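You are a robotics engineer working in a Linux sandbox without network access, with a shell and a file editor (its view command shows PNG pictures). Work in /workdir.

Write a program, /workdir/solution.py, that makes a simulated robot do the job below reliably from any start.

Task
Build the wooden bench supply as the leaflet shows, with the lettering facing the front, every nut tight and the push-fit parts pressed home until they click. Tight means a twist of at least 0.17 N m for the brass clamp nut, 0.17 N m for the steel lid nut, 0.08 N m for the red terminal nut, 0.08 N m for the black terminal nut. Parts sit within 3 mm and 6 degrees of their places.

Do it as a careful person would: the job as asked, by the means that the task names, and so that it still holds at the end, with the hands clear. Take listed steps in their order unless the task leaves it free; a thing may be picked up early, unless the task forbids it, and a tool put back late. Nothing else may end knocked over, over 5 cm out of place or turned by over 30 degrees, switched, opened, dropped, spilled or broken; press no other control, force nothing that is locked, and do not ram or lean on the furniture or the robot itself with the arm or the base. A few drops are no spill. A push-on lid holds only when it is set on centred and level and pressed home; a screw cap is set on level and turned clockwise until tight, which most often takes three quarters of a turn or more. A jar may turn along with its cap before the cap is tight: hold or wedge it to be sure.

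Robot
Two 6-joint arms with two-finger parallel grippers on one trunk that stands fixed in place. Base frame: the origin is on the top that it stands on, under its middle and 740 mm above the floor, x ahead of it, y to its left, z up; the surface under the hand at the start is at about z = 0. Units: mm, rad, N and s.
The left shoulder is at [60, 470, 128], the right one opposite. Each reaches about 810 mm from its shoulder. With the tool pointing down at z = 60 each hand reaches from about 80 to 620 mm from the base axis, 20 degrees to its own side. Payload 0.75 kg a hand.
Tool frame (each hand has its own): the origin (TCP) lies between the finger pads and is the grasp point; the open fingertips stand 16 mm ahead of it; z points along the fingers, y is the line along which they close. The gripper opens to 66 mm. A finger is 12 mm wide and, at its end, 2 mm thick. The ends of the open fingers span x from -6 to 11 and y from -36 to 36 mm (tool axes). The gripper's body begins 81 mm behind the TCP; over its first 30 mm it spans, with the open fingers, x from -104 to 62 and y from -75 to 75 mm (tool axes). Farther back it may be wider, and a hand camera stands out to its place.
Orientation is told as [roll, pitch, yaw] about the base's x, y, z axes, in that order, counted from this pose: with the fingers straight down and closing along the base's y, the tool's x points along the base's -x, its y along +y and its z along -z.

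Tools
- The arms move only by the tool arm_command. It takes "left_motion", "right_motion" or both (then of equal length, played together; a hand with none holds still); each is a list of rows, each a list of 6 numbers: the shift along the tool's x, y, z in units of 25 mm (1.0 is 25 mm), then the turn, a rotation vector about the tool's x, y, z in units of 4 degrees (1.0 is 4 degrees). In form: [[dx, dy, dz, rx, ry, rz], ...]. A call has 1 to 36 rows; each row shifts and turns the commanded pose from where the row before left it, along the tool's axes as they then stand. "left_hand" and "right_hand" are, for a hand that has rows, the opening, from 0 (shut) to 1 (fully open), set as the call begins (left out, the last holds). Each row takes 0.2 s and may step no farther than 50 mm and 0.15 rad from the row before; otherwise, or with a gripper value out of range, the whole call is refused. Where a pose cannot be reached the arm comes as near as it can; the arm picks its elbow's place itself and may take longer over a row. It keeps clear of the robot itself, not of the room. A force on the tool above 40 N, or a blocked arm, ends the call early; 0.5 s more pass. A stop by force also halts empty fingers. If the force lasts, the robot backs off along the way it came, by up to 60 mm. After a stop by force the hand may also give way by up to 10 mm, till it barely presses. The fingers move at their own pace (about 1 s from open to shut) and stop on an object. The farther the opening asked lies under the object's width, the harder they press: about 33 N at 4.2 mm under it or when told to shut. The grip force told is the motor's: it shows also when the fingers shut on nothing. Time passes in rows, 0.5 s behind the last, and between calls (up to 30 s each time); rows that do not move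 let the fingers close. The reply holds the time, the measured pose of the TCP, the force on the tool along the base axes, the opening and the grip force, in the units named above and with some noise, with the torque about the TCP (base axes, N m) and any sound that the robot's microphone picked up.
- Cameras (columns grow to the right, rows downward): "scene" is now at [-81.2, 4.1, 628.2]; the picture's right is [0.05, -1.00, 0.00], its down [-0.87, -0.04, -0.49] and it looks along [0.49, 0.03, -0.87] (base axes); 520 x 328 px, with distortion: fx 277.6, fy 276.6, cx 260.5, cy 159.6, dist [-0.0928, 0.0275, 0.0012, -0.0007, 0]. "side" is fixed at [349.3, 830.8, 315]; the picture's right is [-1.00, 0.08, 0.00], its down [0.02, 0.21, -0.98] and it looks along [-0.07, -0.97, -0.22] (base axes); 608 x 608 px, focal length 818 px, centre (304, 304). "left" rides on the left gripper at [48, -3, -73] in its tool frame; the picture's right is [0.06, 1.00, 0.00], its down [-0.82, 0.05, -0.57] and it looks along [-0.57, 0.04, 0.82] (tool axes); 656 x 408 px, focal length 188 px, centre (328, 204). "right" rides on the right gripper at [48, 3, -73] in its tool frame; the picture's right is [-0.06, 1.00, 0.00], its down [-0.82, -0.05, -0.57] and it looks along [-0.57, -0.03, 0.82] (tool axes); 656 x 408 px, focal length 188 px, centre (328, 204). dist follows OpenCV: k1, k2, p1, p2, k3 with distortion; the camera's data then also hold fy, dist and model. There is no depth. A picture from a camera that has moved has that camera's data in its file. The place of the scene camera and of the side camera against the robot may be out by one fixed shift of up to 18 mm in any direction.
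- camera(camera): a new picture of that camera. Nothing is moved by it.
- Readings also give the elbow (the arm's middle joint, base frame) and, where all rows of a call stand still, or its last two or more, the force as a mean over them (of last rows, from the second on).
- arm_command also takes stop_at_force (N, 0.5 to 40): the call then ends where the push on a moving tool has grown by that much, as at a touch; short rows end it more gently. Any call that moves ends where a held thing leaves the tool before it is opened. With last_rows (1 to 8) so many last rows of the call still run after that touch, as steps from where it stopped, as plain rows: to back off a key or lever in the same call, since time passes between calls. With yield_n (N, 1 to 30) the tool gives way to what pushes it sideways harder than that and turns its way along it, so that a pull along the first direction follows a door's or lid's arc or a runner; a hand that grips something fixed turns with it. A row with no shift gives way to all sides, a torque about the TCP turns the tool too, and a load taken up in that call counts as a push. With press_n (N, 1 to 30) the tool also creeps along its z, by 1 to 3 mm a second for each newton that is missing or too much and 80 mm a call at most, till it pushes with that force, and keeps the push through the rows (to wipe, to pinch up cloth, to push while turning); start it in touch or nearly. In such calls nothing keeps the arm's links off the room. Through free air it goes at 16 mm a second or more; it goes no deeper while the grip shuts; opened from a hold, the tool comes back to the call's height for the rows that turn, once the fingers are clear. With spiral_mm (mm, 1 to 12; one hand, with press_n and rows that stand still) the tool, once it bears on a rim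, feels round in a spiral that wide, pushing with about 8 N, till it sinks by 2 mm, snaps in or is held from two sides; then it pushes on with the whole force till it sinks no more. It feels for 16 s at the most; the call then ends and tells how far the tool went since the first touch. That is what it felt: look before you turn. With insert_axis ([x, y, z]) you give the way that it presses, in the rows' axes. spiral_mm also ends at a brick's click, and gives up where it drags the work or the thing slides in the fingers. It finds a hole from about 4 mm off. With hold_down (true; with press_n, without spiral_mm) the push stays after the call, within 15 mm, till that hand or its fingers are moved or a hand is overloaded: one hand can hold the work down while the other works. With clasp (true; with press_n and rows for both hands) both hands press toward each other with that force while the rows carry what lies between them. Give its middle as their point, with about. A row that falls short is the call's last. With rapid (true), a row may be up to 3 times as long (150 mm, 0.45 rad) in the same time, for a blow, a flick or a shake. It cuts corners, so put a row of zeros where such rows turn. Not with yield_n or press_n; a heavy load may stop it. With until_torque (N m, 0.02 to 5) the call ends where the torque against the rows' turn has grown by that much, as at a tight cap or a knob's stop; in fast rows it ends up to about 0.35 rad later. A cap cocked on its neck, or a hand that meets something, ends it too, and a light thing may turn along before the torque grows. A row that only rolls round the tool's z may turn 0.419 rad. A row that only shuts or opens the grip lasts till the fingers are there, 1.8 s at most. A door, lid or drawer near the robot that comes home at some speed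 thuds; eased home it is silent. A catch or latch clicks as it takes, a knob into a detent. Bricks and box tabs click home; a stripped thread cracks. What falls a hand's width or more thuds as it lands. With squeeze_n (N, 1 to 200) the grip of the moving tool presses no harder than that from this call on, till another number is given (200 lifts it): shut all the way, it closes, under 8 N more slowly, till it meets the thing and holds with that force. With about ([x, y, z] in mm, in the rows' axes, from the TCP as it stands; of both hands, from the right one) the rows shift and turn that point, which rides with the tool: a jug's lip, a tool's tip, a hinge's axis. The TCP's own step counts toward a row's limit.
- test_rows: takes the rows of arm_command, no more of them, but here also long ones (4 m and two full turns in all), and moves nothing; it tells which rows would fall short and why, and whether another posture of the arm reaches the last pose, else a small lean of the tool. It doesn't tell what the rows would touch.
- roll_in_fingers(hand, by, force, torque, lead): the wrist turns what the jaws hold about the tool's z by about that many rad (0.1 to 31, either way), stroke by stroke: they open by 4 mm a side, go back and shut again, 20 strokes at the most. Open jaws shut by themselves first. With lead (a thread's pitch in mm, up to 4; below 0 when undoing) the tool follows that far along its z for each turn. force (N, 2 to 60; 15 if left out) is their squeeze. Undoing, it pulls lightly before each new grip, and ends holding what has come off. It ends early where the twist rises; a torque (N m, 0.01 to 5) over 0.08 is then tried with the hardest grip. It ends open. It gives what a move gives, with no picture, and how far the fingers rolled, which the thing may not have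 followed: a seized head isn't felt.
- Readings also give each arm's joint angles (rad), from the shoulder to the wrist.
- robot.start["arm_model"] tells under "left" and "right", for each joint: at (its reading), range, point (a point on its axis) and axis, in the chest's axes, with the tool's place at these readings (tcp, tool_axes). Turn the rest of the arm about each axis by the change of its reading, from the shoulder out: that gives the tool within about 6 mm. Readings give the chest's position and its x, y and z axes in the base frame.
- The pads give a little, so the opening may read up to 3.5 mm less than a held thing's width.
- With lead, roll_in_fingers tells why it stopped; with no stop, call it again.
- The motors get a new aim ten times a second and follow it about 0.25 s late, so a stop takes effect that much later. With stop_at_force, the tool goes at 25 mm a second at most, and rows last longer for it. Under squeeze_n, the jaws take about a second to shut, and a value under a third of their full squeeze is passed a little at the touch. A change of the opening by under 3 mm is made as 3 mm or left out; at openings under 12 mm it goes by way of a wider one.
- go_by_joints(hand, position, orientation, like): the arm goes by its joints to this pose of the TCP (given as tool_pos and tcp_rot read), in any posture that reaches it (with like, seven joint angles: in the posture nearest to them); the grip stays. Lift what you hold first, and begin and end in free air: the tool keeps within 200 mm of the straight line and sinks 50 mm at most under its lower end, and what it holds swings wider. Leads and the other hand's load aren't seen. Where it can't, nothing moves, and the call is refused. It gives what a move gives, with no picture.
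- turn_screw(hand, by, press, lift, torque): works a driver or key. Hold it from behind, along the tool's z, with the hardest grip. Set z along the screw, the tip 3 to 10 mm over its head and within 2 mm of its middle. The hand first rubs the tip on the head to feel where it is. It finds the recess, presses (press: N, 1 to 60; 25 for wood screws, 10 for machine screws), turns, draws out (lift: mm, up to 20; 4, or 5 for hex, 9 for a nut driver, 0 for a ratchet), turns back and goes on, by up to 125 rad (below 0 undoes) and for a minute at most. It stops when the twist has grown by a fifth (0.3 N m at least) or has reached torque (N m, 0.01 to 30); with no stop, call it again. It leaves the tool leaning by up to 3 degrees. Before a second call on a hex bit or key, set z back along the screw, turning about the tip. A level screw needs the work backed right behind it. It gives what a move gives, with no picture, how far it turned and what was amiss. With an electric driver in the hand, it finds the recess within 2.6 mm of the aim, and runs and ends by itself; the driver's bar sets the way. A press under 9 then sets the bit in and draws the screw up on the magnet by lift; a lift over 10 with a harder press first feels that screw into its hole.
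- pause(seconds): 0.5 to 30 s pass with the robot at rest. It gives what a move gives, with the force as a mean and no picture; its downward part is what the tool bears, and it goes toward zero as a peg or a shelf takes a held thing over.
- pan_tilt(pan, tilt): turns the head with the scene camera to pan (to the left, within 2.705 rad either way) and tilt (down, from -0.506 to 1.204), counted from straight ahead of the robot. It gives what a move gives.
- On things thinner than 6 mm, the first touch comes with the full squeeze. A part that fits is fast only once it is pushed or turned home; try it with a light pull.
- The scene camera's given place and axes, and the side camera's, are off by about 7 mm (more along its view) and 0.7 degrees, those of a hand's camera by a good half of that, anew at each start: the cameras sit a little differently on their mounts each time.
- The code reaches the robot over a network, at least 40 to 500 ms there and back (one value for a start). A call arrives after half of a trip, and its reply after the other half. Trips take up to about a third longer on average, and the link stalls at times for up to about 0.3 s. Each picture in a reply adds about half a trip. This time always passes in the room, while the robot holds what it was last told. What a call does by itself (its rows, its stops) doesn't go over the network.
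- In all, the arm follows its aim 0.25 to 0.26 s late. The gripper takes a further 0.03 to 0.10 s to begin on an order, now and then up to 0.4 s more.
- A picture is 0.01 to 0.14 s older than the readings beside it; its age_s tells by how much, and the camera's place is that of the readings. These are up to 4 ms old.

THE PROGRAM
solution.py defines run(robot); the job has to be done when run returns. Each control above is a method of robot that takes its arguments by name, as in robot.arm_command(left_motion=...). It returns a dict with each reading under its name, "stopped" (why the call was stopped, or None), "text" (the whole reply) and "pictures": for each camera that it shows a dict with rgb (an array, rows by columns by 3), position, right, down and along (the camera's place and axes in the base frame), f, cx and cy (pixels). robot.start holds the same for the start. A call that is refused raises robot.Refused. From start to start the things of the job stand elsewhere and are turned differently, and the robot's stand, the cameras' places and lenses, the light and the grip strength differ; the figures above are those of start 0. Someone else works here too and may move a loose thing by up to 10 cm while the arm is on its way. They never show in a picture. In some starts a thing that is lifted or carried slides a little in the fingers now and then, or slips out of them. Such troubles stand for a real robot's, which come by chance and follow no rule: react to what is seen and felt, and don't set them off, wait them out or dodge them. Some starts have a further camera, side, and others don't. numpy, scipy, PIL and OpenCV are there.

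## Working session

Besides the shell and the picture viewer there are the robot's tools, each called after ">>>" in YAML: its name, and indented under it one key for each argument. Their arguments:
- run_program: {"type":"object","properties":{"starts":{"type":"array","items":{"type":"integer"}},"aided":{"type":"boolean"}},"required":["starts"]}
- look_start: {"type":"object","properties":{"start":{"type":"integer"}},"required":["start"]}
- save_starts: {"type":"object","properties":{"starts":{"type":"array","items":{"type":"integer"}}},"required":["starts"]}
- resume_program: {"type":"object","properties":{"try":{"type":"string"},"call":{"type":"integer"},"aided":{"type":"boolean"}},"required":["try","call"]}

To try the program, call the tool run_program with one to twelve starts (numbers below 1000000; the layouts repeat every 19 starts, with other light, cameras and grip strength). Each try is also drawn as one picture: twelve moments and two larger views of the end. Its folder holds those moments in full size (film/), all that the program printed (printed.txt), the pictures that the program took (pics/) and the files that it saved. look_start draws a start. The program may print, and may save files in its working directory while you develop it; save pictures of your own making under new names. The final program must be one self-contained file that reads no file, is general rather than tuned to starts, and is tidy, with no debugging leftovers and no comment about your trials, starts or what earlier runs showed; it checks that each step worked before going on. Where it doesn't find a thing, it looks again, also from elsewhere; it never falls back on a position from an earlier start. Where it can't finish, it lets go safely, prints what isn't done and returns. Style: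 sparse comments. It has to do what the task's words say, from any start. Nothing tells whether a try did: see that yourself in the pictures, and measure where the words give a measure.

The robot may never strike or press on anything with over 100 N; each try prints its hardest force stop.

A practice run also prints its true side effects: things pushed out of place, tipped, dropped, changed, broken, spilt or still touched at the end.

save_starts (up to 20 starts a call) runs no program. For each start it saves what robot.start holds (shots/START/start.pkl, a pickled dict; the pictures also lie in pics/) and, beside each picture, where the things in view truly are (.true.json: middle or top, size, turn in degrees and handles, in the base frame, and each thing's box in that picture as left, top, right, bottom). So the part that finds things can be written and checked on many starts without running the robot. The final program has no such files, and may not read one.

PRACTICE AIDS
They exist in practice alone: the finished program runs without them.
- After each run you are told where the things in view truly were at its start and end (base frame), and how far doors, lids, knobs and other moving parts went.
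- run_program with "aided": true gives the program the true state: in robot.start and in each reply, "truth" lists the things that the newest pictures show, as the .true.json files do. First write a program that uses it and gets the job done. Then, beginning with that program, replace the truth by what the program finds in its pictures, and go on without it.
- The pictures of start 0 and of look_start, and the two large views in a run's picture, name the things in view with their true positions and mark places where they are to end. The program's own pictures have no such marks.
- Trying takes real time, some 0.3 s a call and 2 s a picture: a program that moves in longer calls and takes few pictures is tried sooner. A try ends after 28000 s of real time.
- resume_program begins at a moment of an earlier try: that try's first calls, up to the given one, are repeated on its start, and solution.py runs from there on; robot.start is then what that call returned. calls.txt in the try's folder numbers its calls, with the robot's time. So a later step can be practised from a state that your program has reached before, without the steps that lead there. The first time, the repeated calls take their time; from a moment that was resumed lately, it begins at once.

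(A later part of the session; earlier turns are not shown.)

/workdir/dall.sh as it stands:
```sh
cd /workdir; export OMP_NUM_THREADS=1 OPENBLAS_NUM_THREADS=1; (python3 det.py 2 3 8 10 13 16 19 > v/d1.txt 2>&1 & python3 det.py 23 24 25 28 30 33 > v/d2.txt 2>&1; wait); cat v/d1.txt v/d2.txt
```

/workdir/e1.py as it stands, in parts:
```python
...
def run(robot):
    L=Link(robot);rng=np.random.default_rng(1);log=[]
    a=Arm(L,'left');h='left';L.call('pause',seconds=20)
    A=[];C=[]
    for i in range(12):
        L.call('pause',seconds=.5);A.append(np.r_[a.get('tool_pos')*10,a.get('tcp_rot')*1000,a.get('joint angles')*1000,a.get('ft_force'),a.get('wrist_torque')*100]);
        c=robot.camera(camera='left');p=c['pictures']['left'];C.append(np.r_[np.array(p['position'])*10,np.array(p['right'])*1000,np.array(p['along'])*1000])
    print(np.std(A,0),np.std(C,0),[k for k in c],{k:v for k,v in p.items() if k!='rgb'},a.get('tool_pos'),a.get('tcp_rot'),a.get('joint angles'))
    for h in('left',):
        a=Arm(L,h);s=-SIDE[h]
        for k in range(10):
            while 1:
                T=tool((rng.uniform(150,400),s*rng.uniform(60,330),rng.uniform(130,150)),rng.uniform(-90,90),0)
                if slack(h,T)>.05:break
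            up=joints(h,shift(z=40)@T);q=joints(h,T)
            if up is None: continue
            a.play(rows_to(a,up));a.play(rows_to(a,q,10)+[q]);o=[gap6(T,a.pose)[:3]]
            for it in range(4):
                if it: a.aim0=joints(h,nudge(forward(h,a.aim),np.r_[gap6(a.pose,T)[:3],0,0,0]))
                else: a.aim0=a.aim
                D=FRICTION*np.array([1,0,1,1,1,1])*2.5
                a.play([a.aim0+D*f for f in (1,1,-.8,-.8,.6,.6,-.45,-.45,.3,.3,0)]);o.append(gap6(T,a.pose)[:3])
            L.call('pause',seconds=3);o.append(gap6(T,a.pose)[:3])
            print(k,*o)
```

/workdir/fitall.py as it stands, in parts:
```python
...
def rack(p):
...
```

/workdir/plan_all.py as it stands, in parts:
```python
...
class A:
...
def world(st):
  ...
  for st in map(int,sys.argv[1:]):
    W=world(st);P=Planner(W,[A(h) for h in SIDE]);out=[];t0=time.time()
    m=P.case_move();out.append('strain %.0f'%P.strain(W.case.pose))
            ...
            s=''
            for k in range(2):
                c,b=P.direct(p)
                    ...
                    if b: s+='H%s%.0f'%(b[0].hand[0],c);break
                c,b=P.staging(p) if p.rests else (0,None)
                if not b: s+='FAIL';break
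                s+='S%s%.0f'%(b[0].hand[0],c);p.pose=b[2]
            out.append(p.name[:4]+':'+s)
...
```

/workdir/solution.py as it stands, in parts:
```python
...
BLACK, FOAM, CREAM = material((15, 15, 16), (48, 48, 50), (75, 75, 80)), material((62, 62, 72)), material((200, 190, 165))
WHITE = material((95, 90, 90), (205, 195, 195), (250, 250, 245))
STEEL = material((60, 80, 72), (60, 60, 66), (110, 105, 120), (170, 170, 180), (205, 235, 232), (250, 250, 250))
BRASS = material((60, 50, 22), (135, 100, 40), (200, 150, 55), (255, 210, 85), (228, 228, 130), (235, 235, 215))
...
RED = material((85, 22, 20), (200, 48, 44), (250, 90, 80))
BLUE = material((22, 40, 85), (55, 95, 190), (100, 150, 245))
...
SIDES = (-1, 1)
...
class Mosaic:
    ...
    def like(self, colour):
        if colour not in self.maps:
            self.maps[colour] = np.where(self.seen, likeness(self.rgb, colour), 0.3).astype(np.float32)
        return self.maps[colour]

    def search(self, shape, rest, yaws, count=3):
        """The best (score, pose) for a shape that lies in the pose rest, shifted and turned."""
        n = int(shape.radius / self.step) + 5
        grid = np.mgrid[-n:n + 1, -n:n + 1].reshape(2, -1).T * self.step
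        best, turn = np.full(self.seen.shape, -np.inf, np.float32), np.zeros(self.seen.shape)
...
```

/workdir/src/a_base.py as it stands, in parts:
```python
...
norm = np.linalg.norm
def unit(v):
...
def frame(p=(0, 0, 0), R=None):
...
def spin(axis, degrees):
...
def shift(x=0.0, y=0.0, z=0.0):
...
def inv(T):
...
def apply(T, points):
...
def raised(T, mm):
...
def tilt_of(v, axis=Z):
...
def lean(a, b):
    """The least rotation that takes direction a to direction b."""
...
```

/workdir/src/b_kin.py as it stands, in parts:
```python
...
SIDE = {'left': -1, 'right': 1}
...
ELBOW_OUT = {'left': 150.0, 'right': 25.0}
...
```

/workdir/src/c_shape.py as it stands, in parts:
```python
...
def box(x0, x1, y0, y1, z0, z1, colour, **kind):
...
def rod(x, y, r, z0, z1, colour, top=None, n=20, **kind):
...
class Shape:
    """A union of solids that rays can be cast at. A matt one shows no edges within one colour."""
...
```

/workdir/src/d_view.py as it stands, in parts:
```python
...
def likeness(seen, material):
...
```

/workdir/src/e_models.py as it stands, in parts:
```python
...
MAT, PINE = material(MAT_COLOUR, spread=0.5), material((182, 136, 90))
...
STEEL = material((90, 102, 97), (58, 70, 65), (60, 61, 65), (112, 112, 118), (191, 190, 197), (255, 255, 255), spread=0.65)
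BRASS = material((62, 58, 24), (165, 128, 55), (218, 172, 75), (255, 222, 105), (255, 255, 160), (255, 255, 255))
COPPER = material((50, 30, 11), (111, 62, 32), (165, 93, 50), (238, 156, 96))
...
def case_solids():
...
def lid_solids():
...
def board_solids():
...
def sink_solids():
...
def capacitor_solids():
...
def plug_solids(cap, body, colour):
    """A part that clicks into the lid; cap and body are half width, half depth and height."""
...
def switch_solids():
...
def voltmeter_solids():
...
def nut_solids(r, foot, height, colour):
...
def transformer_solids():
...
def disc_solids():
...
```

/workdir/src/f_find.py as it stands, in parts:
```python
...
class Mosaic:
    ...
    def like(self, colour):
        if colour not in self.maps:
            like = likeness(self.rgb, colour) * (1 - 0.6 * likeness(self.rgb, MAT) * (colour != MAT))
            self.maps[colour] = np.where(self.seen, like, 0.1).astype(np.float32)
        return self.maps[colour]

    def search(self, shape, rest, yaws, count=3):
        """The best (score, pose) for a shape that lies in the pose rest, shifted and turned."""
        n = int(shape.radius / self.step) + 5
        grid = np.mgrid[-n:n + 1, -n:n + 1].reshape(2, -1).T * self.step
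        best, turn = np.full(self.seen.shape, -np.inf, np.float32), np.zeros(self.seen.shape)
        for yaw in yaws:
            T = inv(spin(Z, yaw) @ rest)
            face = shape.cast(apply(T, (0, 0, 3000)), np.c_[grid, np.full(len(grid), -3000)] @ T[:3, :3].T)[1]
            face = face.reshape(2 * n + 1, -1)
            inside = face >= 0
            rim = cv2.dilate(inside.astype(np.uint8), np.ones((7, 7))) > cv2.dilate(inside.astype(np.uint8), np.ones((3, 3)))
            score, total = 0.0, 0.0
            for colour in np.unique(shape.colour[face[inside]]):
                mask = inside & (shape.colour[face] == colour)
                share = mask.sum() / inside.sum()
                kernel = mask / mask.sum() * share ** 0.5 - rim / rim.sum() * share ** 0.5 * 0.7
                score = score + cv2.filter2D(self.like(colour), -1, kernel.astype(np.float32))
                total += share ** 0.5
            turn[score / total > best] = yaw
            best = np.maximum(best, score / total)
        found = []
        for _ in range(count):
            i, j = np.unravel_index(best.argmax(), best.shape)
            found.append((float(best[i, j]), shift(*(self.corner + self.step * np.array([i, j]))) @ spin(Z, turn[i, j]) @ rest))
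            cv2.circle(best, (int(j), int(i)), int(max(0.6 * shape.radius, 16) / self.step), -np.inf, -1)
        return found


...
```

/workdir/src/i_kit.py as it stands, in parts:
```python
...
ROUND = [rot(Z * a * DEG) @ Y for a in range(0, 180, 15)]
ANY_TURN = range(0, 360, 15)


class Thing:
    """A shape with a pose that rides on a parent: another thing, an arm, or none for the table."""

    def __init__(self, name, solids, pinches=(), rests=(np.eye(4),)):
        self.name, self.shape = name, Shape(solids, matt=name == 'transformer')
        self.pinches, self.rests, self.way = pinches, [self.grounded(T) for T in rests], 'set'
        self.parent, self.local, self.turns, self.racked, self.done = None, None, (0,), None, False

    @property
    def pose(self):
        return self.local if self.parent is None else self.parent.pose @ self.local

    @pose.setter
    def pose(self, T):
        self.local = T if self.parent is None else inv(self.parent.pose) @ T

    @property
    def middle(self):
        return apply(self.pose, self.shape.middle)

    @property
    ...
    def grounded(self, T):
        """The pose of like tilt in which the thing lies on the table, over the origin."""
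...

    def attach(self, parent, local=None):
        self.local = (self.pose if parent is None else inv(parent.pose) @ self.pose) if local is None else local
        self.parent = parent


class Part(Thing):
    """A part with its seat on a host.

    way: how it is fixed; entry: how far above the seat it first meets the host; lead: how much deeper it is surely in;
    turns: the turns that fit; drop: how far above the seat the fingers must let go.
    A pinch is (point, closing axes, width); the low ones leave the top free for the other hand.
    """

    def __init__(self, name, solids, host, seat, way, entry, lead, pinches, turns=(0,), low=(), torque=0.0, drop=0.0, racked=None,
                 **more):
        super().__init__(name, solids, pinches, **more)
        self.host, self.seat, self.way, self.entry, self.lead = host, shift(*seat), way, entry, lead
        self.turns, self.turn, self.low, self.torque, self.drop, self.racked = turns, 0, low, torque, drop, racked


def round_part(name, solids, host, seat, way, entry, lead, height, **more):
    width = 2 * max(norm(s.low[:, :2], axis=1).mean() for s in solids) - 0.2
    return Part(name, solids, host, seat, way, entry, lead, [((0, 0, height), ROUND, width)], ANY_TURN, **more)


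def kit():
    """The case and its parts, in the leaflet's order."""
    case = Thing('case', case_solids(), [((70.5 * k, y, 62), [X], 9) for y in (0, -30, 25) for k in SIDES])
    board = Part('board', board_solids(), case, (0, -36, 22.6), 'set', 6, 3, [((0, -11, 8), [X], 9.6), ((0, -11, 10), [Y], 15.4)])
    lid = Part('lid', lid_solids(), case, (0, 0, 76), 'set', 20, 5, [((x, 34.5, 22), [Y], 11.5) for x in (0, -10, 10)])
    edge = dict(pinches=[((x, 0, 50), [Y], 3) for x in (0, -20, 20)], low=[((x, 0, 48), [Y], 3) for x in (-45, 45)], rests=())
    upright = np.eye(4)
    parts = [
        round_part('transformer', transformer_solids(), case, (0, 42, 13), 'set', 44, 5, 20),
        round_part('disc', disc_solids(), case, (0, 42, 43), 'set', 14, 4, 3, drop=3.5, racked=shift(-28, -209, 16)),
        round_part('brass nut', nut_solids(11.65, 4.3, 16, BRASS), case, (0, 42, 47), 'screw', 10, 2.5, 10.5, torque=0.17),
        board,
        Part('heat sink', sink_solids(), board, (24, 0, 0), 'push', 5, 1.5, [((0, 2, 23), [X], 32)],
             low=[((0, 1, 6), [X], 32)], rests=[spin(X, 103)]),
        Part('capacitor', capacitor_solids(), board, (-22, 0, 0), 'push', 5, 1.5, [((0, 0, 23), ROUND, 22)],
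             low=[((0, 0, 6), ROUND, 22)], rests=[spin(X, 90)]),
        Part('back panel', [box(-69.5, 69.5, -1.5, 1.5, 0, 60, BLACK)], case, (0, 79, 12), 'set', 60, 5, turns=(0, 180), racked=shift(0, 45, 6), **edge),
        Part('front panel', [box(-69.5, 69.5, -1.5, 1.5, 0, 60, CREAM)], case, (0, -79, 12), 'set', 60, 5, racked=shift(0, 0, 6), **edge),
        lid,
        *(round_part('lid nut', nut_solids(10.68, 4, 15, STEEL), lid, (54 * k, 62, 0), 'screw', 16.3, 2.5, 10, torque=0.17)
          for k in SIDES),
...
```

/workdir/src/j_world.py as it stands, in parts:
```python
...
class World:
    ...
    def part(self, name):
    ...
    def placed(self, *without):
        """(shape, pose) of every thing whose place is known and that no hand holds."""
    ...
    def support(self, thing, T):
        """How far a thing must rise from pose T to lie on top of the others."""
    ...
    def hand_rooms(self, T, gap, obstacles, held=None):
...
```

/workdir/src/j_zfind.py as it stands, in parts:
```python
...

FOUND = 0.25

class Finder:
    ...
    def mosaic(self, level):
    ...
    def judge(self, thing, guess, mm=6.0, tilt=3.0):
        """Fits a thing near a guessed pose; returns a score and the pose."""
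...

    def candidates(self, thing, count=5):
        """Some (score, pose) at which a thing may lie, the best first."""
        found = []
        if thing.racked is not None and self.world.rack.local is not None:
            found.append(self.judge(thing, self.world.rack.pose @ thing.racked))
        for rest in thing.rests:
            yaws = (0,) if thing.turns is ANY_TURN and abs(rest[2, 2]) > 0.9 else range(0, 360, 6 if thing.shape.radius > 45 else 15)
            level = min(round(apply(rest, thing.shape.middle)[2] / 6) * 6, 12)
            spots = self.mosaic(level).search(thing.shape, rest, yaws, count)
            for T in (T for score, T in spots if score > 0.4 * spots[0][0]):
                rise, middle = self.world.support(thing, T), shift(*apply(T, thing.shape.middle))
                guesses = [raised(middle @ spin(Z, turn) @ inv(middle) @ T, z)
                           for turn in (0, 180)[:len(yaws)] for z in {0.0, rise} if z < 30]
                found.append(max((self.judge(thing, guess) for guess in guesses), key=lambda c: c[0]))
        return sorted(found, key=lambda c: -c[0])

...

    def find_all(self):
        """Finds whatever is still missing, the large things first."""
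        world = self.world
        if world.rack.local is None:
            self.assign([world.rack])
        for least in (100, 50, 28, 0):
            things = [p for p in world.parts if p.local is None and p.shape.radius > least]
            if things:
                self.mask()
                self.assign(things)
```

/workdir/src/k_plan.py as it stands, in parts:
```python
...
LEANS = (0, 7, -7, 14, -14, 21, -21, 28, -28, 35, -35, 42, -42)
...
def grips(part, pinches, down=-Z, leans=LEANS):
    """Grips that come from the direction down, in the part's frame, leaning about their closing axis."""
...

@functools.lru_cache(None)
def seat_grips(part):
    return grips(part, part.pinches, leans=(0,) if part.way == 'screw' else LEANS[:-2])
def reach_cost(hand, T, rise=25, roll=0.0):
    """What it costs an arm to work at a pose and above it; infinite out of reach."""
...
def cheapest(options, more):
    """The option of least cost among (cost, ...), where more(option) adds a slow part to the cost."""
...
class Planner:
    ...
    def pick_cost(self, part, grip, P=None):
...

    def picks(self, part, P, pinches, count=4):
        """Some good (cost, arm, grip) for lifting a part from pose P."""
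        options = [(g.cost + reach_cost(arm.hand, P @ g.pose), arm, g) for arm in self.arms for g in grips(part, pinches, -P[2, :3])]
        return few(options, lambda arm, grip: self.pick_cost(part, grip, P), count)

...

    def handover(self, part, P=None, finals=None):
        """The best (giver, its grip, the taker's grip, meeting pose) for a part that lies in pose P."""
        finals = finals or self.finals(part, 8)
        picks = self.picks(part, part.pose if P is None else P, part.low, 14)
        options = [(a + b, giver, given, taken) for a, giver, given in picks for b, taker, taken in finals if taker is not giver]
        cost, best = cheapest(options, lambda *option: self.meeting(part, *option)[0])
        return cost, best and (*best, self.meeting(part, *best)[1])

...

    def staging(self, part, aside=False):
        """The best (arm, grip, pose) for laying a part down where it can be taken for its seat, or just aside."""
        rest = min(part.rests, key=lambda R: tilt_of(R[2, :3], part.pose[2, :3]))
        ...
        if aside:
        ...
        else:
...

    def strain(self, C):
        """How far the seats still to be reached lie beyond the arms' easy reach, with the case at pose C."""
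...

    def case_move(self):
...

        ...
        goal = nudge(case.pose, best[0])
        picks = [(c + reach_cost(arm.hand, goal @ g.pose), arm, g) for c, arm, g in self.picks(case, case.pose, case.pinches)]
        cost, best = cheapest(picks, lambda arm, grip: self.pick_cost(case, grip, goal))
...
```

View /workdir/v/a.png

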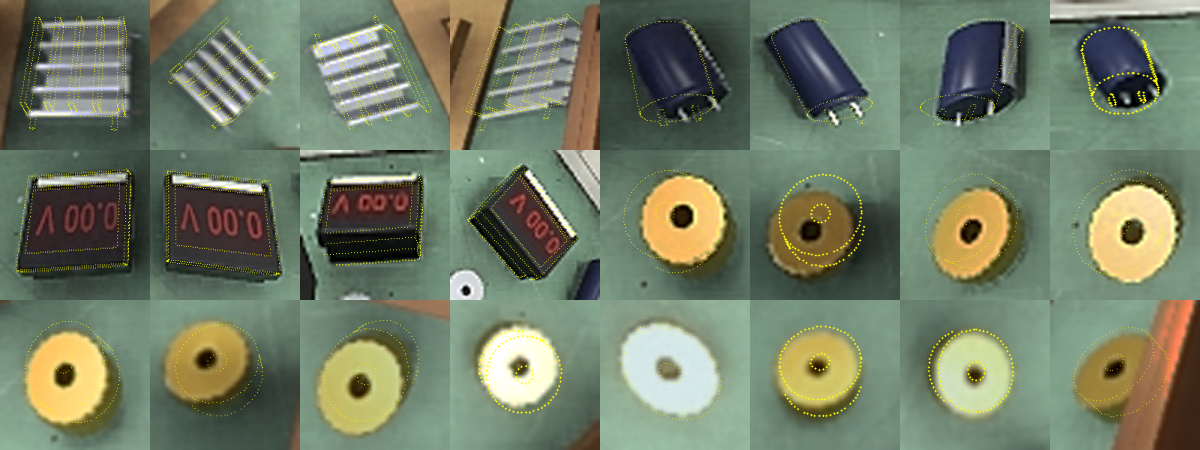

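```bash
cd /workdir; python3 - <<'E'
s=open('/workdir/src/f_find.py').read()
s=s.replace("""            like = likeness(self.rgb, colour) * (1 - 0.6 * likeness(self.rgb, MAT) * (colour != MAT))
            self.maps[colour] = np.where(self.seen, like, 0.1).astype(np.float32)
        return self.maps[colour]
""","""            self.maps[colour] = np.where(self.seen, likeness(self.rgb, colour), 0.3).astype(np.float32)
        return self.maps[colour]

    def shows(self, colour):
        \"\"\"Where a material may be, which is never where the mat is.\"\"\"
        return (1 - 0.9 * self.like(MAT)) * (0.7 * self.like(colour) + 0.3 * (1 - self.like(PINE)))
""")
s=s.replace("cv2.filter2D(self.like(colour), -1,","cv2.filter2D(shown[colour], -1,")
s=s.replace("        for yaw in yaws:\n            T = inv(spin","        shown = {colour: self.shows(colour) for colour in np.unique(shape.colour)}\n        for yaw in yaws:\n            T = inv(spin")
open('/workdir/src/f_find.py','w').write(s)
s=open('/workdir/src/e_models.py').read()
s=s.replace("(255, 255, 160), (255, 255, 255))","(255, 255, 160), (255, 255, 255), (208, 216, 150),\n                 (180, 168, 85))")
open('/workdir/src/e_models.py','w').write(s)
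s=open('/workdir/src/j_zfind.py').read()
a=s.index("    def candidates(");b=s.index("    def find_all")
s=s[:a]+'''    def settle(self, thing, T, turns=(0,), steps=(0 * Z,)):
        """The best fit among poses like T that are turned and shifted, lying on the table or on what is there."""
        middle = apply(T, thing.shape.middle)
        guesses = [shift(*middle + step) @ spin(Z, turn) @ shift(*-middle) @ T for turn in turns for step in steps]
        rises = [{0.0, self.world.support(thing, guess)} for guess in guesses]
        return max((self.judge(thing, raised(guess, z)) for guess, zs in zip(guesses, rises) for z in zs), key=lambda c: c[0])

    def polish(self, thing, score, T):
        """Looks for a better fit close to a rough one."""
        rest = thing.nearest_rest(T)
        if not thing.looks_round(T):
            turns = (12, -12, 90, -90, 180) if thing.shape.radius < 35 else (4, -4, 180)
            score, T = max((score, T), self.settle(thing, rest, turns), key=lambda c: c[0])
        return max((score, T), self.settle(thing, thing.nearest_rest(T), (0,), 3 * np.array([X, -X, Y, -Y])), key=lambda c: c[0])

    def candidates(self, thing):
        """Some (score, pose) at which a thing may lie."""
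        found = []
        if thing.racked is not None and self.world.rack.local is not None:
            found.append(self.judge(thing, self.world.rack.pose @ thing.racked))
        for rest in thing.rests:
            round_one = thing.looks_round(rest)
            yaws = (0,) if round_one else range(0, 360, 6 if thing.shape.radius > 45 else 15)
            level = min(round(apply(rest, thing.shape.middle)[2] / 6) * 6, 12)
            spots = self.mosaic(level).search(thing.shape, rest, yaws, 9 if round_one else 4)
            found += [self.settle(thing, T, (0, 180)[:len(yaws)]) for score, T in spots if score > 0.3 * spots[0][0]]
        return found

    def assign(self, things):
        """Gives each thing its best place that no likelier one claims."""
        options = [(score, thing, T) for thing in things for score, T in self.candidates(thing)]
        taken = []
        for score, thing, T in sorted(options, key=lambda o: -o[0]):
            middle = apply(T, thing.shape.middle)
            if score > 0.6 * FOUND and thing not in taken and all(norm((middle - t.middle)[:2]) > 16 for t in taken):
                thing.score, T = self.polish(thing, score, T) if thing.rests else (score, T)
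                if thing.score > FOUND:
                    thing.attach(None, T)
                    taken.append(thing)

'''+s[b:]
s=s.replace("FOUND = 0.25","FOUND = 0.3")
open('/workdir/src/j_zfind.py','w').write(s)
s=open('/workdir/src/i_kit.py').read()
s=s.replace('''    def attach(self''','''    def nearest_rest(self, T):
        """The pose on the table that is most like T."""
        rest = min(self.rests, key=lambda R: tilt_of(R[2, :3], T[2, :3]))
        R = lean(T[:3, :3] @ rest[2, :3], Z) @ T[:3, :3]
        return shift(*apply(T, self.shape.middle)[:2]) @ self.grounded(frame(R=R))

    def looks_round(self, T):
        return self.turns is ANY_TURN and abs(T[2, 2]) > 0.9

    def attach(self''')
open('/workdir/src/i_kit.py','w').write(s)
E
bash dall.sh
```

```text
2 leaf [ 582. -342.   90.] wall 688.0 rack 0.49 tran 0.54 disc 0.57 bras 0.61 boar 0.54 heat 0.63 !!8/14 capa 0.51 back 0.55 fron 0.67 lid 0.64 lid  0.64 lid  0.53 volt 0.50 outl 0.55 swit 0.52 red 0.48@219,-86 bla 0.67@293,-301 knob 0.77 25s
3 leaf [ 578. -208.  218.] wall 592.0 rack 0.49 tran 0.58 disc 0.61 bras 0.63 boar 0.61 heat 0.66 capa 0.49 !!4/8 back 0.52 fron 0.62 lid 0.67 lid  0.66 lid  0.63 volt 0.68 outl 0.62 swit 0.55 red 0.57@159,-75 bla 0.73@206,-181 knob 0.68 25s
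8 leaf [ 522. -426.    2.] wall 688.0 rack 0.38 tran 0.54 disc 0.54 bras 0.61 boar 0.49 heat 0.55 !!3/12 capa 0.39 back 0.38 fron 0.57 lid 0.67 lid  0.63 lid  0.60 volt 0.57 !!12/5 outl 0.55 swit 0.54 red 0.52@331,-252 bla 0.76@146,-302 knob 0.63 24s
10 leaf [ 574. -324.  106.] wall 688.0 rack 0.51 tran 0.56 disc 0.67 bras 0.60 boar 0.62 heat 0.71 capa 0.48 back 0.46 fron 0.72 lid 0.64 lid  0.67 lid  0.56 volt 0.65 outl 0.53 swit 0.46 red 0.48@117,-184 bla 0.59@251,-268 knob 0.71 28s
13 leaf [ 526. -288.  146.] wall 636.0 rack 0.48 tran 0.58 disc 0.58 bras 0.69 boar 0.48 heat 0.68 capa 0.57 back 0.55 fron 0.71 lid 0.64 lid  0.68 lid  0.67 volt 0.65 outl 0.63 swit 0.57 red 0.51@177,-132 bla 0.77@197,-259 knob 0.78 26s
16 leaf [ 506. -342.   82.] wall 640.0 rack 0.48 tran 0.54 disc 0.45 bras 0.64 boar 0.53 heat 0.62 capa 0.46 back 0.54 fron 0.64 lid 0.63 lid  0.55 lid  0.56 volt 0.57 outl 0.64 swit 0.59 red 0.46@300,-237 bla 0.64@187,-178 knob 0.71 27s
19 leaf [ 532. -306.  126.] wall 636.0 rack 0.52 tran 0.53 disc 0.54 bras 0.60 boar 0.54 !!11/10 heat 0.64 capa 0.53 back 0.54 fron 0.71 lid 0.67 lid  0.58 lid  0.57 volt 0.62 outl 0.57 swit 0.55 red 0.50@180,-175 bla 0.72@111,-289 knob 0.70 25s
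23 leaf [ 560. -268.   46.] wall 692.0 rack 0.49 tran 0.53 disc 0.62 bras 0.68 boar 0.63 !!12/11 heat 0.68 capa 0.55 back 0.53 fron 0.67 lid 0.70 lid  0.67 LID NUT MISSING volt 0.71 outl 0.69 swit 0.63 red 0.49@258,-176 bla 0.81@178,-336 knob 0.82 24s
24 leaf [ 530. -162.  146.] wall 644.0 rack 0.48 tran 0.46 disc 0.53 bras 0.56 boar 0.42 heat 0.58 capa 0.41 back 0.52 fron 0.51 lid 0.57 lid  0.54 lid  0.48 volt 0.61 outl 0.54 swit 0.55 red 0.48@162,-172 bla 0.71@137,-224 knob 0.62 25s
25 leaf [ 568. -382.   40.] wall 688.0 rack 0.52 tran 0.52 disc 0.56 bras 0.68 boar 0.50 heat 0.59 capa 0.53 back 0.50 fron 0.58 lid 0.68 lid  0.67 lid  0.62 volt 0.58 outl 0.58 swit 0.49 red 0.44@304,-179 bla 0.75@182,-310 knob 0.70 25s
28 leaf [ 484. -342.   88.] wall 696.0 rack 0.54 tran 0.60 disc 0.68 bras 0.70 boar 0.55 heat 0.70 capa 0.45 back 0.48 fron 0.66 lid 0.61 lid  0.58 lid  0.57 volt 0.62 outl 0.56 swit 0.44 red 0.53@90,-66 bla 0.70@125,-241 knob 0.72 25s
30 leaf [ 488. -338.   96.] wall 692.0 rack 0.52 tran 0.59 disc 0.68 bras 0.74 boar 0.45 heat 0.65 capa 0.52 back 0.31 fron 0.60 lid 0.61 lid  0.62 lid  0.60 volt 0.58 !!11/9 outl 0.63 swit 0.57 red 0.53@238,-291 bla 0.72@176,-255 knob 0.82 24s
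33 leaf [ 556. -394.   34.] wall 696.0 rack 0.39 tran 0.55 disc 0.62 bras 0.70 boar 0.45 heat 0.57 capa 0.60 back 0.48 fron 0.70 lid 0.64 lid  0.64 lid  0.54 volt 0.62 outl 0.63 swit 0.51 red 0.50@125,-233 bla 0.69@235,-330 knob 0.70 26s
```

```bash
cd /workdir; python3 - <<'E'
s=open('/workdir/src/i_kit.py').read()
a=s.index('class Thing:');b=s.index('    @property\n    def pose')
s=s[:a]+'''class Thing:
    """A shape with a pose that rides on a parent: another thing, an arm, or none for the table.

    rests: the ways in which it may lie, the usual one first; racked: where the rack may hold it.
    A pinch is (point, closing axes, width).
    """

    def __init__(self, name, solids, pinches=(), rests=(UPRIGHT,), racked=None, rolls=False):
        self.name, self.shape = name, Shape(solids, matt=name == 'transformer')
        self.pinches, self.rests, self.racked, self.rolls = pinches, [self.grounded(T) for T in rests], racked, rolls
        self.parent, self.local, self.way, self.turns, self.done = None, None, 'set', (0,), False

'''+s[b:]
s=s.replace("ANY_TURN = range(0, 360, 15)\n","ANY_TURN = range(0, 360, 15)\nUPRIGHT, ON_SIDE, UPSIDE_DOWN = np.eye(4), spin(X, 90), spin(X, 180)\n")
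s=s.replace('''        rest = min(self.rests, key=lambda R: tilt_of(R[2, :3], T[2, :3]))
        R = lean(T[:3, :3] @ rest[2, :3], Z) @ T[:3, :3]
''','''        ups = [rest[2, :3] for rest in self.rests] + [T[2, :3] * (1, 1, 0)] * (self.rolls and abs(T[2, 2]) < 0.7)
        R = lean(T[:3, :3] @ min(ups, key=lambda up: tilt_of(up, T[2, :3])), Z) @ T[:3, :3]
''')
a=s.index('class Part(Thing)')
s=s[:a]+'''class Part(Thing):
    """A part with its seat on a host.

    way: how it is fixed; entry: how far above the seat it first meets the host; lead: how much deeper it is surely in;
    turns: the turns that fit; drop: how far above the seat the fingers must let go;
    low: pinches that leave its top free for the other hand.
    """

    def __init__(self, name, solids, host, seat, way, entry, lead, pinches, turns=(0,), low=(), torque=0.0, drop=0.0, **more):
        super().__init__(name, solids, pinches, **more)
        self.host, self.seat, self.way, self.entry, self.lead = host, shift(*seat), way, entry, lead
        self.turns, self.turn, self.low, self.torque, self.drop = turns, 0, low, torque, drop


def round_part(name, solids, host, seat, way, entry, lead, height, **more):
    width = 2 * max(norm(s.low[:, :2], axis=1).mean() for s in solids) - 0.2
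    return Part(name, solids, host, seat, way, entry, lead, [((0, 0, height), ROUND, width)], ANY_TURN,
                rests=(UPRIGHT, ON_SIDE, UPSIDE_DOWN), rolls=True, **more)


def panel(name, colour, case, y, slot, **more):
    return Part(name, [box(-69.5, 69.5, -1.5, 1.5, 0, 60, colour)], case, (0, y, 12), 'set', 60, 5,
                [((x, 0, 50), [Y], 3) for x in (0, -20, 20)], low=[((x, 0, 48), [Y], 3) for x in (-45, 45)],
                rests=(), racked=shift(0, slot, 6), **more)


def kit():
    """The case and its parts, in the leaflet's order."""
    case = Thing('case', case_solids(), [((70.5 * k, y, 62), [X], 9) for y in (0, -30, 25) for k in SIDES])
    board = Part('board', board_solids(), case, (0, -36, 22.6), 'set', 6, 3, [((0, -11, 8), [X], 9.6), ((0, -11, 10), [Y], 15.4)])
    lid = Part('lid', lid_solids(), case, (0, 0, 76), 'set', 20, 5, [((x, 34.5, 22), [Y], 11.5) for x in (0, -10, 10)])
    parts = [
        round_part('transformer', transformer_solids(), case, (0, 42, 13), 'set', 44, 5, 20),
        round_part('disc', disc_solids(), case, (0, 42, 43), 'set', 14, 4, 3, drop=3.5, racked=shift(-28, -209, 16)),
        round_part('brass nut', nut_solids(11.65, 4.3, 16, BRASS), case, (0, 42, 47), 'screw', 10, 2.5, 10.5, torque=0.17),
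        board,
        Part('heat sink', sink_solids(), board, (24, 0, 0), 'push', 5, 1.5, [((0, 2, 23), [X], 32)],
             low=[((0, 1, 6), [X], 32)], rests=[spin(X, 103), spin(X, -90)]),
        Part('capacitor', capacitor_solids(), board, (-22, 0, 0), 'push', 5, 1.5, [((0, 0, 23), ROUND, 22)],
             low=[((0, 0, 6), ROUND, 22)], rests=[ON_SIDE], rolls=True),
        panel('back panel', BLACK, case, 79, 45, turns=(0, 180)),
        panel('front panel', CREAM, case, -79, 0),
        lid,
        *(round_part('lid nut', nut_solids(10.68, 4, 15, STEEL), lid, (54 * k, 62, 0), 'screw', 16.3, 2.5, 10, torque=0.17)
          for k in SIDES),
        Part('outlet', plug_solids((11.8, 8, 8), (9.9, 6, 12), BLUE), lid, (8, -12, 0), 'push', 12, 4,
             [((0, 0, 6), [Y], 16), ((0, 0, 6), [X], 23.6)], (0, 180), rests=[spin(X, 79), UPRIGHT, UPSIDE_DOWN]),
        Part('voltmeter', voltmeter_solids(), lid, (-35.65, -12, 0), 'push', 14, 4, [((0, 0, 6), [Y], 29.8), ((0, 0, 6), [X], 48.6)],
             rests=[UPRIGHT, spin(X, 82), spin(X, -82), UPSIDE_DOWN]),
        Part('switch', switch_solids(), lid, (43.85, -12, 0), 'push', 12, 4, [((0, 0, 6), [Y], 22), ((0, 0, 6), [X], 16)],
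             rests=[spin(Y, -82), UPRIGHT, spin(Y, 82)]),
        round_part('red nut', nut_solids(8.1, 0.1, 13, RED), lid, (-48, -58, 3.8), 'screw', 10, 2.5, 9, torque=0.08),
        round_part('black nut', nut_solids(8.1, 0.1, 13, BLACK), lid, (-8, -58, 3.8), 'screw', 10, 2.5, 9, torque=0.08),
        round_part('knob', [rod(0, 0, 10.85, 0, 17, WHITE)], lid, (44, -58, 2), 'push', 11.5, 2.5, 11)]
    return case, parts
'''
open('/workdir/src/i_kit.py','w').write(s)

s=open('/workdir/src/k_plan.py').read()
s=s.replace('''    def picks(self, part, P, pinches, count=4):
        """Some good (cost, arm, grip) for lifting a part from pose P."""
        options = [(g.cost + reach_cost(arm.hand, P @ g.pose), arm, g) for arm in self.arms for g in grips(part, pinches, -P[2, :3])]
''','''    def picks(self, part, P, among, count=4):
        """Some good (cost, arm, grip) for lifting a part from pose P."""
        options = [(g.cost + reach_cost(arm.hand, P @ g.pose), arm, g) for arm in self.arms for g in among]
''')
s=s.replace('''    def handover(self, part, P=None, finals=None):
        """The best (giver, its grip, the taker's grip, meeting pose) for a part that lies in pose P."""
        finals = finals or self.finals(part, 8)
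        picks = self.picks(part, part.pose if P is None else P, part.low, 14)
''','''    def handover(self, part):
        """The best (giver, its grip, the taker's grip, meeting pose)."""
        finals = self.finals(part, 8)
        picks = self.picks(part, part.pose, grips(part, part.low, -part.pose[2, :3]), 14)
''')
a=s.index("    def staging(");b=s.index("    def strain(")
s=s[:a]+'''    def staging(self, part, rest, then=None):
        """The best (arm, grip, pose) for laying a part down in a rest, where one of some (cost, arm, grip) can take it next."""
        picks, options = self.picks(part, part.pose, turning_grips(part, part.pose, rest)), []
        for (cost, spot), yaw in itertools.product(self.spots(part) if picks else (), range(0, 360, 30)):
            Q = spot @ spin(Z, yaw) @ rest
            steps = [min(((c + reach_cost(arm.hand, Q @ g.pose), arm, g) for c, arm, g in among), key=lambda o: o[0])
                     for among in (picks, then) if among]
            options.append((cost + sum(step[0] for step in steps), *steps[0][1:], Q, steps[-1][2]))
        cost, best = cheapest(options, lambda arm, grip, Q, after: sum(self.pick_cost(part, g, Q) for g in (grip, after)))
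        return cost, best and best[:3]

    def aside(self, part):
        return self.staging(part, part.grounded(part.nearest_rest(part.pose)))

    def closer(self, part):
        """The best (arm, grip, pose) that leaves a part easier to take for its seat."""
        rests = [part.grounded(part.nearest_rest(part.pose)), *part.rests]
        rests = [R for R in rests if tilt_of(R[2, :3], part.pose[2, :3]) < 105]
        for rest in sorted(rests, key=lambda R: tilt_of(R[:3, 2]) // 60 + tilt_of(R[2, :3], part.pose[2, :3]) / 200):
            if tilt_of(rest[:3, 2]) < 30:
                then = self.finals(part)
            elif part.low:
                takers = {taker for _, taker, _ in self.finals(part, 1)}
                then = [(g.cost, arm, g) for arm in self.arms if takers - {arm} for g in grips(part, part.low, -rest[2, :3], (0, 21, -21))]
            else:
                better = min((R for R in part.rests if tilt_of(R[2, :3], rest[2, :3]) < 105), key=lambda R: tilt_of(R[:3, 2]))
                then = [(g.cost, arm, g) for arm in self.arms for g in turning_grips(part, rest, better)]
            cost, best = self.staging(part, rest, sorted(then, key=lambda o: o[0])[:8])
            if best:
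                return cost, best
        return np.inf, None

'''+s[b:]
s=s.replace('''@functools.lru_cache(None)
def seat_grips''','''def turning_grips(part, P, Q):
    """Grips that can lift a part from pose P and lay it down in pose Q."""
    far = tilt_of(P[2, :3], Q[2, :3]) > 45
    found = grips(part, [*part.pinches, *part.low], -unit(P[2, :3] + Q[2, :3]), LEANS[:5] if far else LEANS)
    return [g for g in found if max(abs(T[2, :3] @ g.pose[:3, 1]) for T in (P, Q)) < 0.3]


@functools.lru_cache(None)
def seat_grips''')
s=s.replace("self.picks(case, case.pose, case.pinches)","self.picks(case, case.pose, grips(case, case.pinches))")
open('/workdir/src/k_plan.py','w').write(s)
s=open('/workdir/plan_all.py').read()
s=s.replace("P.staging(p) if p.rests","P.closer(p) if p.rests").replace("range(2)","range(4)").replace("s+='S%s%.0f'%(b[0].hand[0],c)","s+='%s%s%.0f'%('U' if tilt_of(b[2][:3,2])<30 else 'S',b[0].hand[0],c)")
s=s.replace("W=world(st);","W=world(st);ELBOW_OUT['right']=25 if W.case.pose[1,3]>10 else 75 if W.case.pose[1,3]>-40 else 125;")
open('/workdir/plan_all.py','w').write(s)
E
cat > pall.sh <<'E'
cd /workdir; export OMP_NUM_THREADS=1 OPENBLAS_NUM_THREADS=1; (python3 plan_all.py 0 1 2 3 4 5 6 7 8 9 > v/d1.txt 2>&1 & python3 plan_all.py 10 11 12 13 14 15 16 17 18 > v/d2.txt 2>&1; wait); cat v/d1.txt v/d2.txt
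E
bash pall.sh
```

```text
0 strain 0 tran:l0 disc:l1 bras:l1 boar:l2 heat:Hl3 capa:Hl0 back:l1 fron:l0 lid:r0 lid :l0 lid :r0 outl:FAIL volt:r2 swit:Ur4r2 knob:r1 11s
1 strain 0 tran:l0 disc:l8 bras:l2 boar:l1 heat:Hl3 capa:Hl1 back:l0 fron:l0 lid:r1 lid :l0 lid :l0 outl:Ur5l2 volt:Ul3l2 swit:Ul8r2 knob:r0 37s
Traceback (most recent call last):
  File "/workdir/plan_all.py", line 27, in <module>
    c,b=P.closer(p) if p.rests else (0,None)
        ~~~~~~~~^^^
  File "/workdir/src/k_plan.py", line 173, in closer
    rests = [part.grounded(part.nearest_rest(part.pose)), *part.rests]
                           ~~~~~~~~~~~~~~~~~^^^^^^^^^^^
  File "/workdir/src/i_kit.py", line 42, in nearest_rest
    ups = [rest[2, :3] for rest in self.rests] + [T[2, :3] * (1, 1, 0)] * (self.rolls and abs(T[2, 2]) < 0.7)
                                                 ~~~~~~~~~~~~~~~~~~~~~~~^~~~~~~~~~~~~~~~~~~~~~~~~~~~~~~~~~~~~
TypeError: can't multiply sequence by non-int of type 'numpy.bool'
Traceback (most recent call last):
  File "/workdir/plan_all.py", line 27, in <module>
    c,b=P.closer(p) if p.rests else (0,None)
        ~~~~~~~~^^^
  File "/workdir/src/k_plan.py", line 173, in closer
    rests = [part.grounded(part.nearest_rest(part.pose)), *part.rests]
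                           ~~~~~~~~~~~~~~~~~^^^^^^^^^^^
  File "/workdir/src/i_kit.py", line 42, in nearest_rest
    ups = [rest[2, :3] for rest in self.rests] + [T[2, :3] * (1, 1, 0)] * (self.rolls and abs(T[2, 2]) < 0.7)
                                                 ~~~~~~~~~~~~~~~~~~~~~~~^~~~~~~~~~~~~~~~~~~~~~~~~~~~~~~~~~~~~
TypeError: can't multiply sequence by non-int of type 'numpy.bool'
```

```bash
cd /workdir; sed -i 's/\* (self.rolls and abs(T\[2, 2\]) < 0.7)/* int(self.rolls and abs(T[2, 2]) < 0.7)/' src/i_kit.py; bash pall.sh; cat > t.py <<'E'
from plan_all import *
W=world(0);P=Planner(W,[A(h) for h in SIDE]);p=W.part('outlet')
print(p.pose.round(2),p.middle,[ (t.name,t.middle.round()) for t in W.things if t.local is not None and norm(t.middle-p.middle)<130])
for g in turning_grips(p,p.pose,p.pose)[:26]:
    T=p.pose@g.pose;print(g.pose[:3,1],round(g.cost,1),[round(reach_cost(h,T),1) for h in SIDE],W.hand_rooms(T,g.opening,W.placed(p)).round(1),W.hand_rooms(T,g.opening,[(p.shape,p.pose)]).round(1))
E
python3 t.py
```

```text
0 strain 0 tran:l0 disc:l1 bras:l1 boar:l2 heat:Hl3 capa:Hl0 back:l1 fron:l0 lid:r0 lid :l0 lid :r0 outl:FAIL volt:r2 swit:Ur4r2 knob:r1 11s
1 strain 0 tran:l0 disc:l8 bras:l2 boar:l1 heat:Hl3 capa:Hl1 back:l0 fron:l0 lid:r1 lid :l0 lid :l0 outl:Ur5l2 volt:Ul3l2 swit:Ul8r2 knob:r0 38s
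2 strain 30 -> 0 [-28. -21.   0.] tran:r0 disc:l4 bras:Ul0r0 boar:l2 heat:Hl2 capa:Hl1 back:l4 fron:l2 lid:r0 lid :r0 lid :Ur3r0 outl:Ur4r2 volt:r2 swit:Sr2Ul3r2 knob:r1 12s
3 strain 35 -> 0 [-21. -21.  -8.] tran:l0 disc:l1 bras:l0 boar:l1 heat:Hl3 capa:Sl1Hl1 back:l1 fron:l0 lid:r2 lid :l0 lid :Ur3r0 outl:Ur4l2 volt:r6 swit:Sr2Ur2l2 knob:r0 13s
4 strain 23 -> 0 [-14. -21.   0.] tran:r0 disc:l4 bras:Ul0r0 boar:r1 heat:Hl2 capa:Hl1 back:l5 fron:l2 lid:r0 lid :Ul3r0 lid :r0 outl:Ur5r2 volt:r2 swit:Sr3Ul3r2 knob:r0 11s
5 strain 0 tran:l1 disc:l1 bras:l0 boar:l1 heat:Hl2 capa:Hr3 back:l2 fron:l0 lid:r0 lid :l0 lid :r0 outl:Ur4l2 volt:r3 swit:Sl4Ul3r2 knob:l1 14s
6 strain 35 -> 0 [-28. -28.   0.] tran:r0 disc:l5 bras:r0 boar:l3 heat:Hl3 capa:Hl1 back:l7 fron:l2 lid:r0 lid :r1 lid :Ur4r0 outl:Sr3Ur3r2 volt:r2 swit:Ur4r2 knob:r0 9s
7 strain 6 tran:r0 disc:l3 bras:r0 boar:l1 heat:Hl2 capa:Hl1 back:l3 fron:l1 lid:r0 lid :Ul1r0 lid :r0 outl:Ur5r2 volt:r2 swit:Sr2Ur3r2 knob:r2 11s
8 strain 0 tran:r0 disc:l1 bras:r0 boar:l1 heat:Hl3 capa:Hl2 back:l1 fron:l2 lid:r1 lid :r0 lid :r0 outl:Sr5Ur3r2 volt:r2 swit:Ur4l2 knob:r0 10s
9 strain 0 tran:r0 disc:l2 bras:r0 boar:l1 heat:Hl2 capa:Hl1 back:l2 fron:l1 lid:r0 lid :r0 lid :r0 outl:Ur4r2 volt:r2 swit:Ur4r2 knob:r0 14s
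10 strain 8 tran:r1 disc:l3 bras:Ul1r0 boar:Ul4l0 heat:Hl3 capa:Hl1 back:l3 fron:l0 lid:r1 lid :Ul3r0 lid :r0 outl:Ur4r2 volt:r3 swit:Ur4r2 knob:r0 10s
11 strain 0 tran:l1 disc:l2 bras:r1 boar:l2 heat:Hl2 capa:Hr0 back:l1 fron:l2 lid:r1 lid :l0 lid :r0 outl:Sr8Ur3r2 volt:r3 swit:Sr2Ur3r2 knob:r0 17s
12 strain 37 -> 0 [-28. -35.   0.] tran:l0 disc:l1 bras:l0 boar:l1 heat:Hl3 capa:Hl3 back:l2 fron:l0 lid:r2 lid :l0 lid :Ur4r0 outl:Ur5l2 volt:Ur4l2 swit:Ur4r2 knob:r0 12s
13 strain 0 tran:l0 disc:l8 bras:l0 boar:l1 heat:Hl2 capa:Hl1 back:l1 fron:l0 lid:r0 lid :l0 lid :r0 outl:Sl5Ul3r2 volt:r2 swit:Ul4r2 knob:r0 33s
14 strain 18 -> 0 [-28.   7.   0.] tran:r0 disc:l2 bras:Ul2r0 boar:l1 heat:Hr6 capa:Hl1 back:l2 fron:l0 lid:r1 lid :Ur1l0 lid :r0 outl:Sr3Ur3r2 volt:r2 swit:Sr5Ur3r2 knob:r0 14s
15 strain 9 -> 0 [  0. -14.   0.] tran:l0 disc:l1 bras:l0 boar:l1 heat:Hl3 capa:Hl2 back:l1 fron:l0 lid:r2 lid :l0 lid :r0 outl:Sl5Ul3l2 volt:r4 swit:Ur3l2 knob:r0 12s
16 strain 0 tran:l0 disc:l1 bras:l0 boar:l1 heat:Hr5 capa:Hl1 back:l2 fron:l0 lid:r0 lid :Ul2l0 lid :Ur5r0 outl:Ur7l2 volt:r2 swit:Sl4Ul3r2 knob:r0 14s
17 strain 22 -> 0 [-14. -21.   0.] tran:l0 disc:l1 bras:l0 boar:l1 heat:FAIL capa:Sl3Hl0 back:l1 fron:l0 lid:r1 lid :l0 lid :Ul4r0 outl:Ul8r2 volt:r3 swit:Ur4r2 knob:r0 13s
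18 strain 36 -> 0 [-42. -14.   0.] tran:l0 disc:l2 bras:l0 boar:l1 heat:Hl2 capa:Hl1 back:l1 fron:l0 lid:r1 lid :l0 lid :Ul4r0 outl:Ur4l2 volt:r3 swit:Sr2Ur3r2 knob:r0 20s
[[ -0.9   0.1  -0.3 153.3]
 [ -0.4  -0.2   0.9 -72.1]
 [  0.    1.    0.2   5.8]
 [  0.    0.    0.    1. ]] [154.  -74.    5.4] [('outlet', array([154., -74.,   5.]))]
[-1. -0. -0.] 0.7 [np.float64(0.0), np.float64(0.5)] [ 2.  -4.8 18.3 18.3] [2.  6.3]
[-1. -0. -0.] 1.4 [np.float64(0.0), np.float64(0.5)] [ 1.7 -4.6 18.3 18.3] [1.7 4.7]
[-1. -0. -0.] 1.4 [np.float64(0.0), np.float64(0.5)] [ 1.2 -4.4 18.3 18.3] [1.2 6.3]
[-1. -0. -0.] 2.1 [inf, np.float64(0.5)] [ 1.4 -5.1 18.3 18.3] [1.4 3.5]
[-1. -0. -0.] 2.1 [np.float64(0.1), np.float64(0.5)] [ 0.5  0.2 18.3 18.3] [0.5 6.3]
[-1. -0. -0.] 2.8 [inf, np.float64(0.4)] [ 1.2 -5.5 18.3 18.3] [1.2 3.3]
[-1. -0. -0.] 2.8 [np.float64(0.1), np.float64(0.5)] [-0.1  3.8 18.3] [-0.1  6.3]
[-1. -0. -0.] 3.5 [inf, np.float64(0.4)] [ 1.  -5.1 18.3 18.3] [1.  3.6]
[-1. -0. -0.] 3.5 [np.float64(0.1), np.float64(0.5)] [-0.7  6.5 17.7] [-0.7  6.3]
[-1. -0. -0.] 4.2 [inf, np.float64(0.3)] [ 1.  -5.1 18.3 18.3] [1.  3.6]
[-1. -0. -0.] 4.2 [np.float64(0.7), np.float64(0.5)] [-1.1  8.6  9.6] [-1.1  6.3]
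[-1. -0. -0.] 4.9 [inf, np.float64(0.2)] [ 1.  -5.  18.3 18.3] [1.  4.1]
[-1. -0. -0.] 4.9 [inf, np.float64(0.5)] [-1.4 10.5 18.3  4.5] [-1.4  6.3]
[1. 0. 0.] 0.7 [np.float64(1.0), np.float64(0.1)] [ 2.  -5.1 18.3] [2.  6.3]
[1. 0. 0.] 1.4 [np.float64(0.8), np.float64(0.1)] [ 1.7 -4.6 18.3 18.3] [1.7 6.3]
[1. 0. 0.] 1.4 [np.float64(1.1), np.float64(0.1)] [ 1.2 -4.9 18.3 18.3] [1.2 5.3]
[1. 0. 0.] 2.1 [np.float64(0.6), np.float64(0.1)] [ 1.4  2.4 18.3 18.3] [1.4 6.3]
[1. 0. 0.] 2.1 [inf, np.float64(0.2)] [ 0.5 -4.8 18.3 18.3] [0.5 3.5]
[1. 0. 0.] 2.8 [np.float64(0.6), np.float64(0.1)] [ 1.2  5.6 18.3 18.3] [1.2 6.3]
[1. 0. 0.] 2.8 [inf, np.float64(0.2)] [-0.1 -5.5 18.3 18.3] [-0.1  3.7]
[1. 0. 0.] 3.5 [np.float64(0.5), np.float64(0.1)] [ 1.   7.3 18.3 15.1] [1.  6.3]
[1. 0. 0.] 3.5 [inf, np.float64(0.3)] [-0.7 -5.5 18.3 18.3] [-0.7  3.7]
[1. 0. 0.] 4.2 [np.float64(1.2), np.float64(0.1)] [ 1.   8.8 18.3  7.7] [1.  6.3]
[1. 0. 0.] 4.2 [inf, np.float64(0.3)] [-1.1 -4.5 18.3 18.3] [-1.1  3.2]
[1. 0. 0.] 4.9 [inf, np.float64(0.1)] [ 1.  10.6 18.3  3. ] [1.  6.3]
[1. 0. 0.] 4.9 [inf, np.float64(0.4)] [-1.4 -4.6 18.3 18.3] [-1.4  3.6]
```

```bash
cd /workdir; python3 - <<'E'
s=open('/workdir/src/i_kit.py').read()
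s=s.replace("low: pinches that leave its top free for the other hand.","low: pinches that leave its top free for the other hand; spare: pinches that only serve to carry it.")
s=s.replace("low=(), torque=0.0, drop=0.0, **more):","low=(), spare=(),\n                 torque=0.0, drop=0.0, **more):").replace("self.turns, self.turn, self.low, self.torque, self.drop = turns, 0, low, torque, drop","self.turns, self.turn, self.low, self.spare, self.torque, self.drop = turns, 0, low, spare, torque, drop")
s=s.replace("low=[((0, 1, 6), [X], 32)], rests","low=[((0, 1, 6), [X], 32)], spare=[((0, 1, 15), [Z], 30)], rests")
s=s.replace("(0, 180), rests=[spin(X, 79)","(0, 180), spare=[((0, 1, -2), [Z], 20)],\n             rests=[spin(X, 79)")
s=s.replace("             rests=[spin(Y, -82)","             spare=[((1, 0, -1), [Z], 22)], rests=[spin(Y, -82)")
open('/workdir/src/i_kit.py','w').write(s)
s=open('/workdir/src/k_plan.py').read()
s=s.replace("[*part.pinches, *part.low], -unit","[*part.pinches, *part.low, *part.spare], -unit")
open('/workdir/src/k_plan.py','w').write(s)
E
python3 plan_all.py 0 17
```

```text
0 strain 0 tran:l0 disc:l1 bras:l1 boar:l2 heat:Hl3 capa:Hl0 back:l1 fron:l0 lid:r0 lid :l0 lid :r0 outl:FAIL volt:r2 swit:Ur4r2 knob:r1 11s
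17 strain 22 -> 0 [-14. -21.   0.] tran:l0 disc:l1 bras:l0 boar:l1 heat:FAIL capa:Sl3Hl0 back:l1 fron:l0 lid:r1 lid :l0 lid :Ul4r0 outl:Ul8r2 volt:r3 swit:Ur4r2 knob:r0 13s
```

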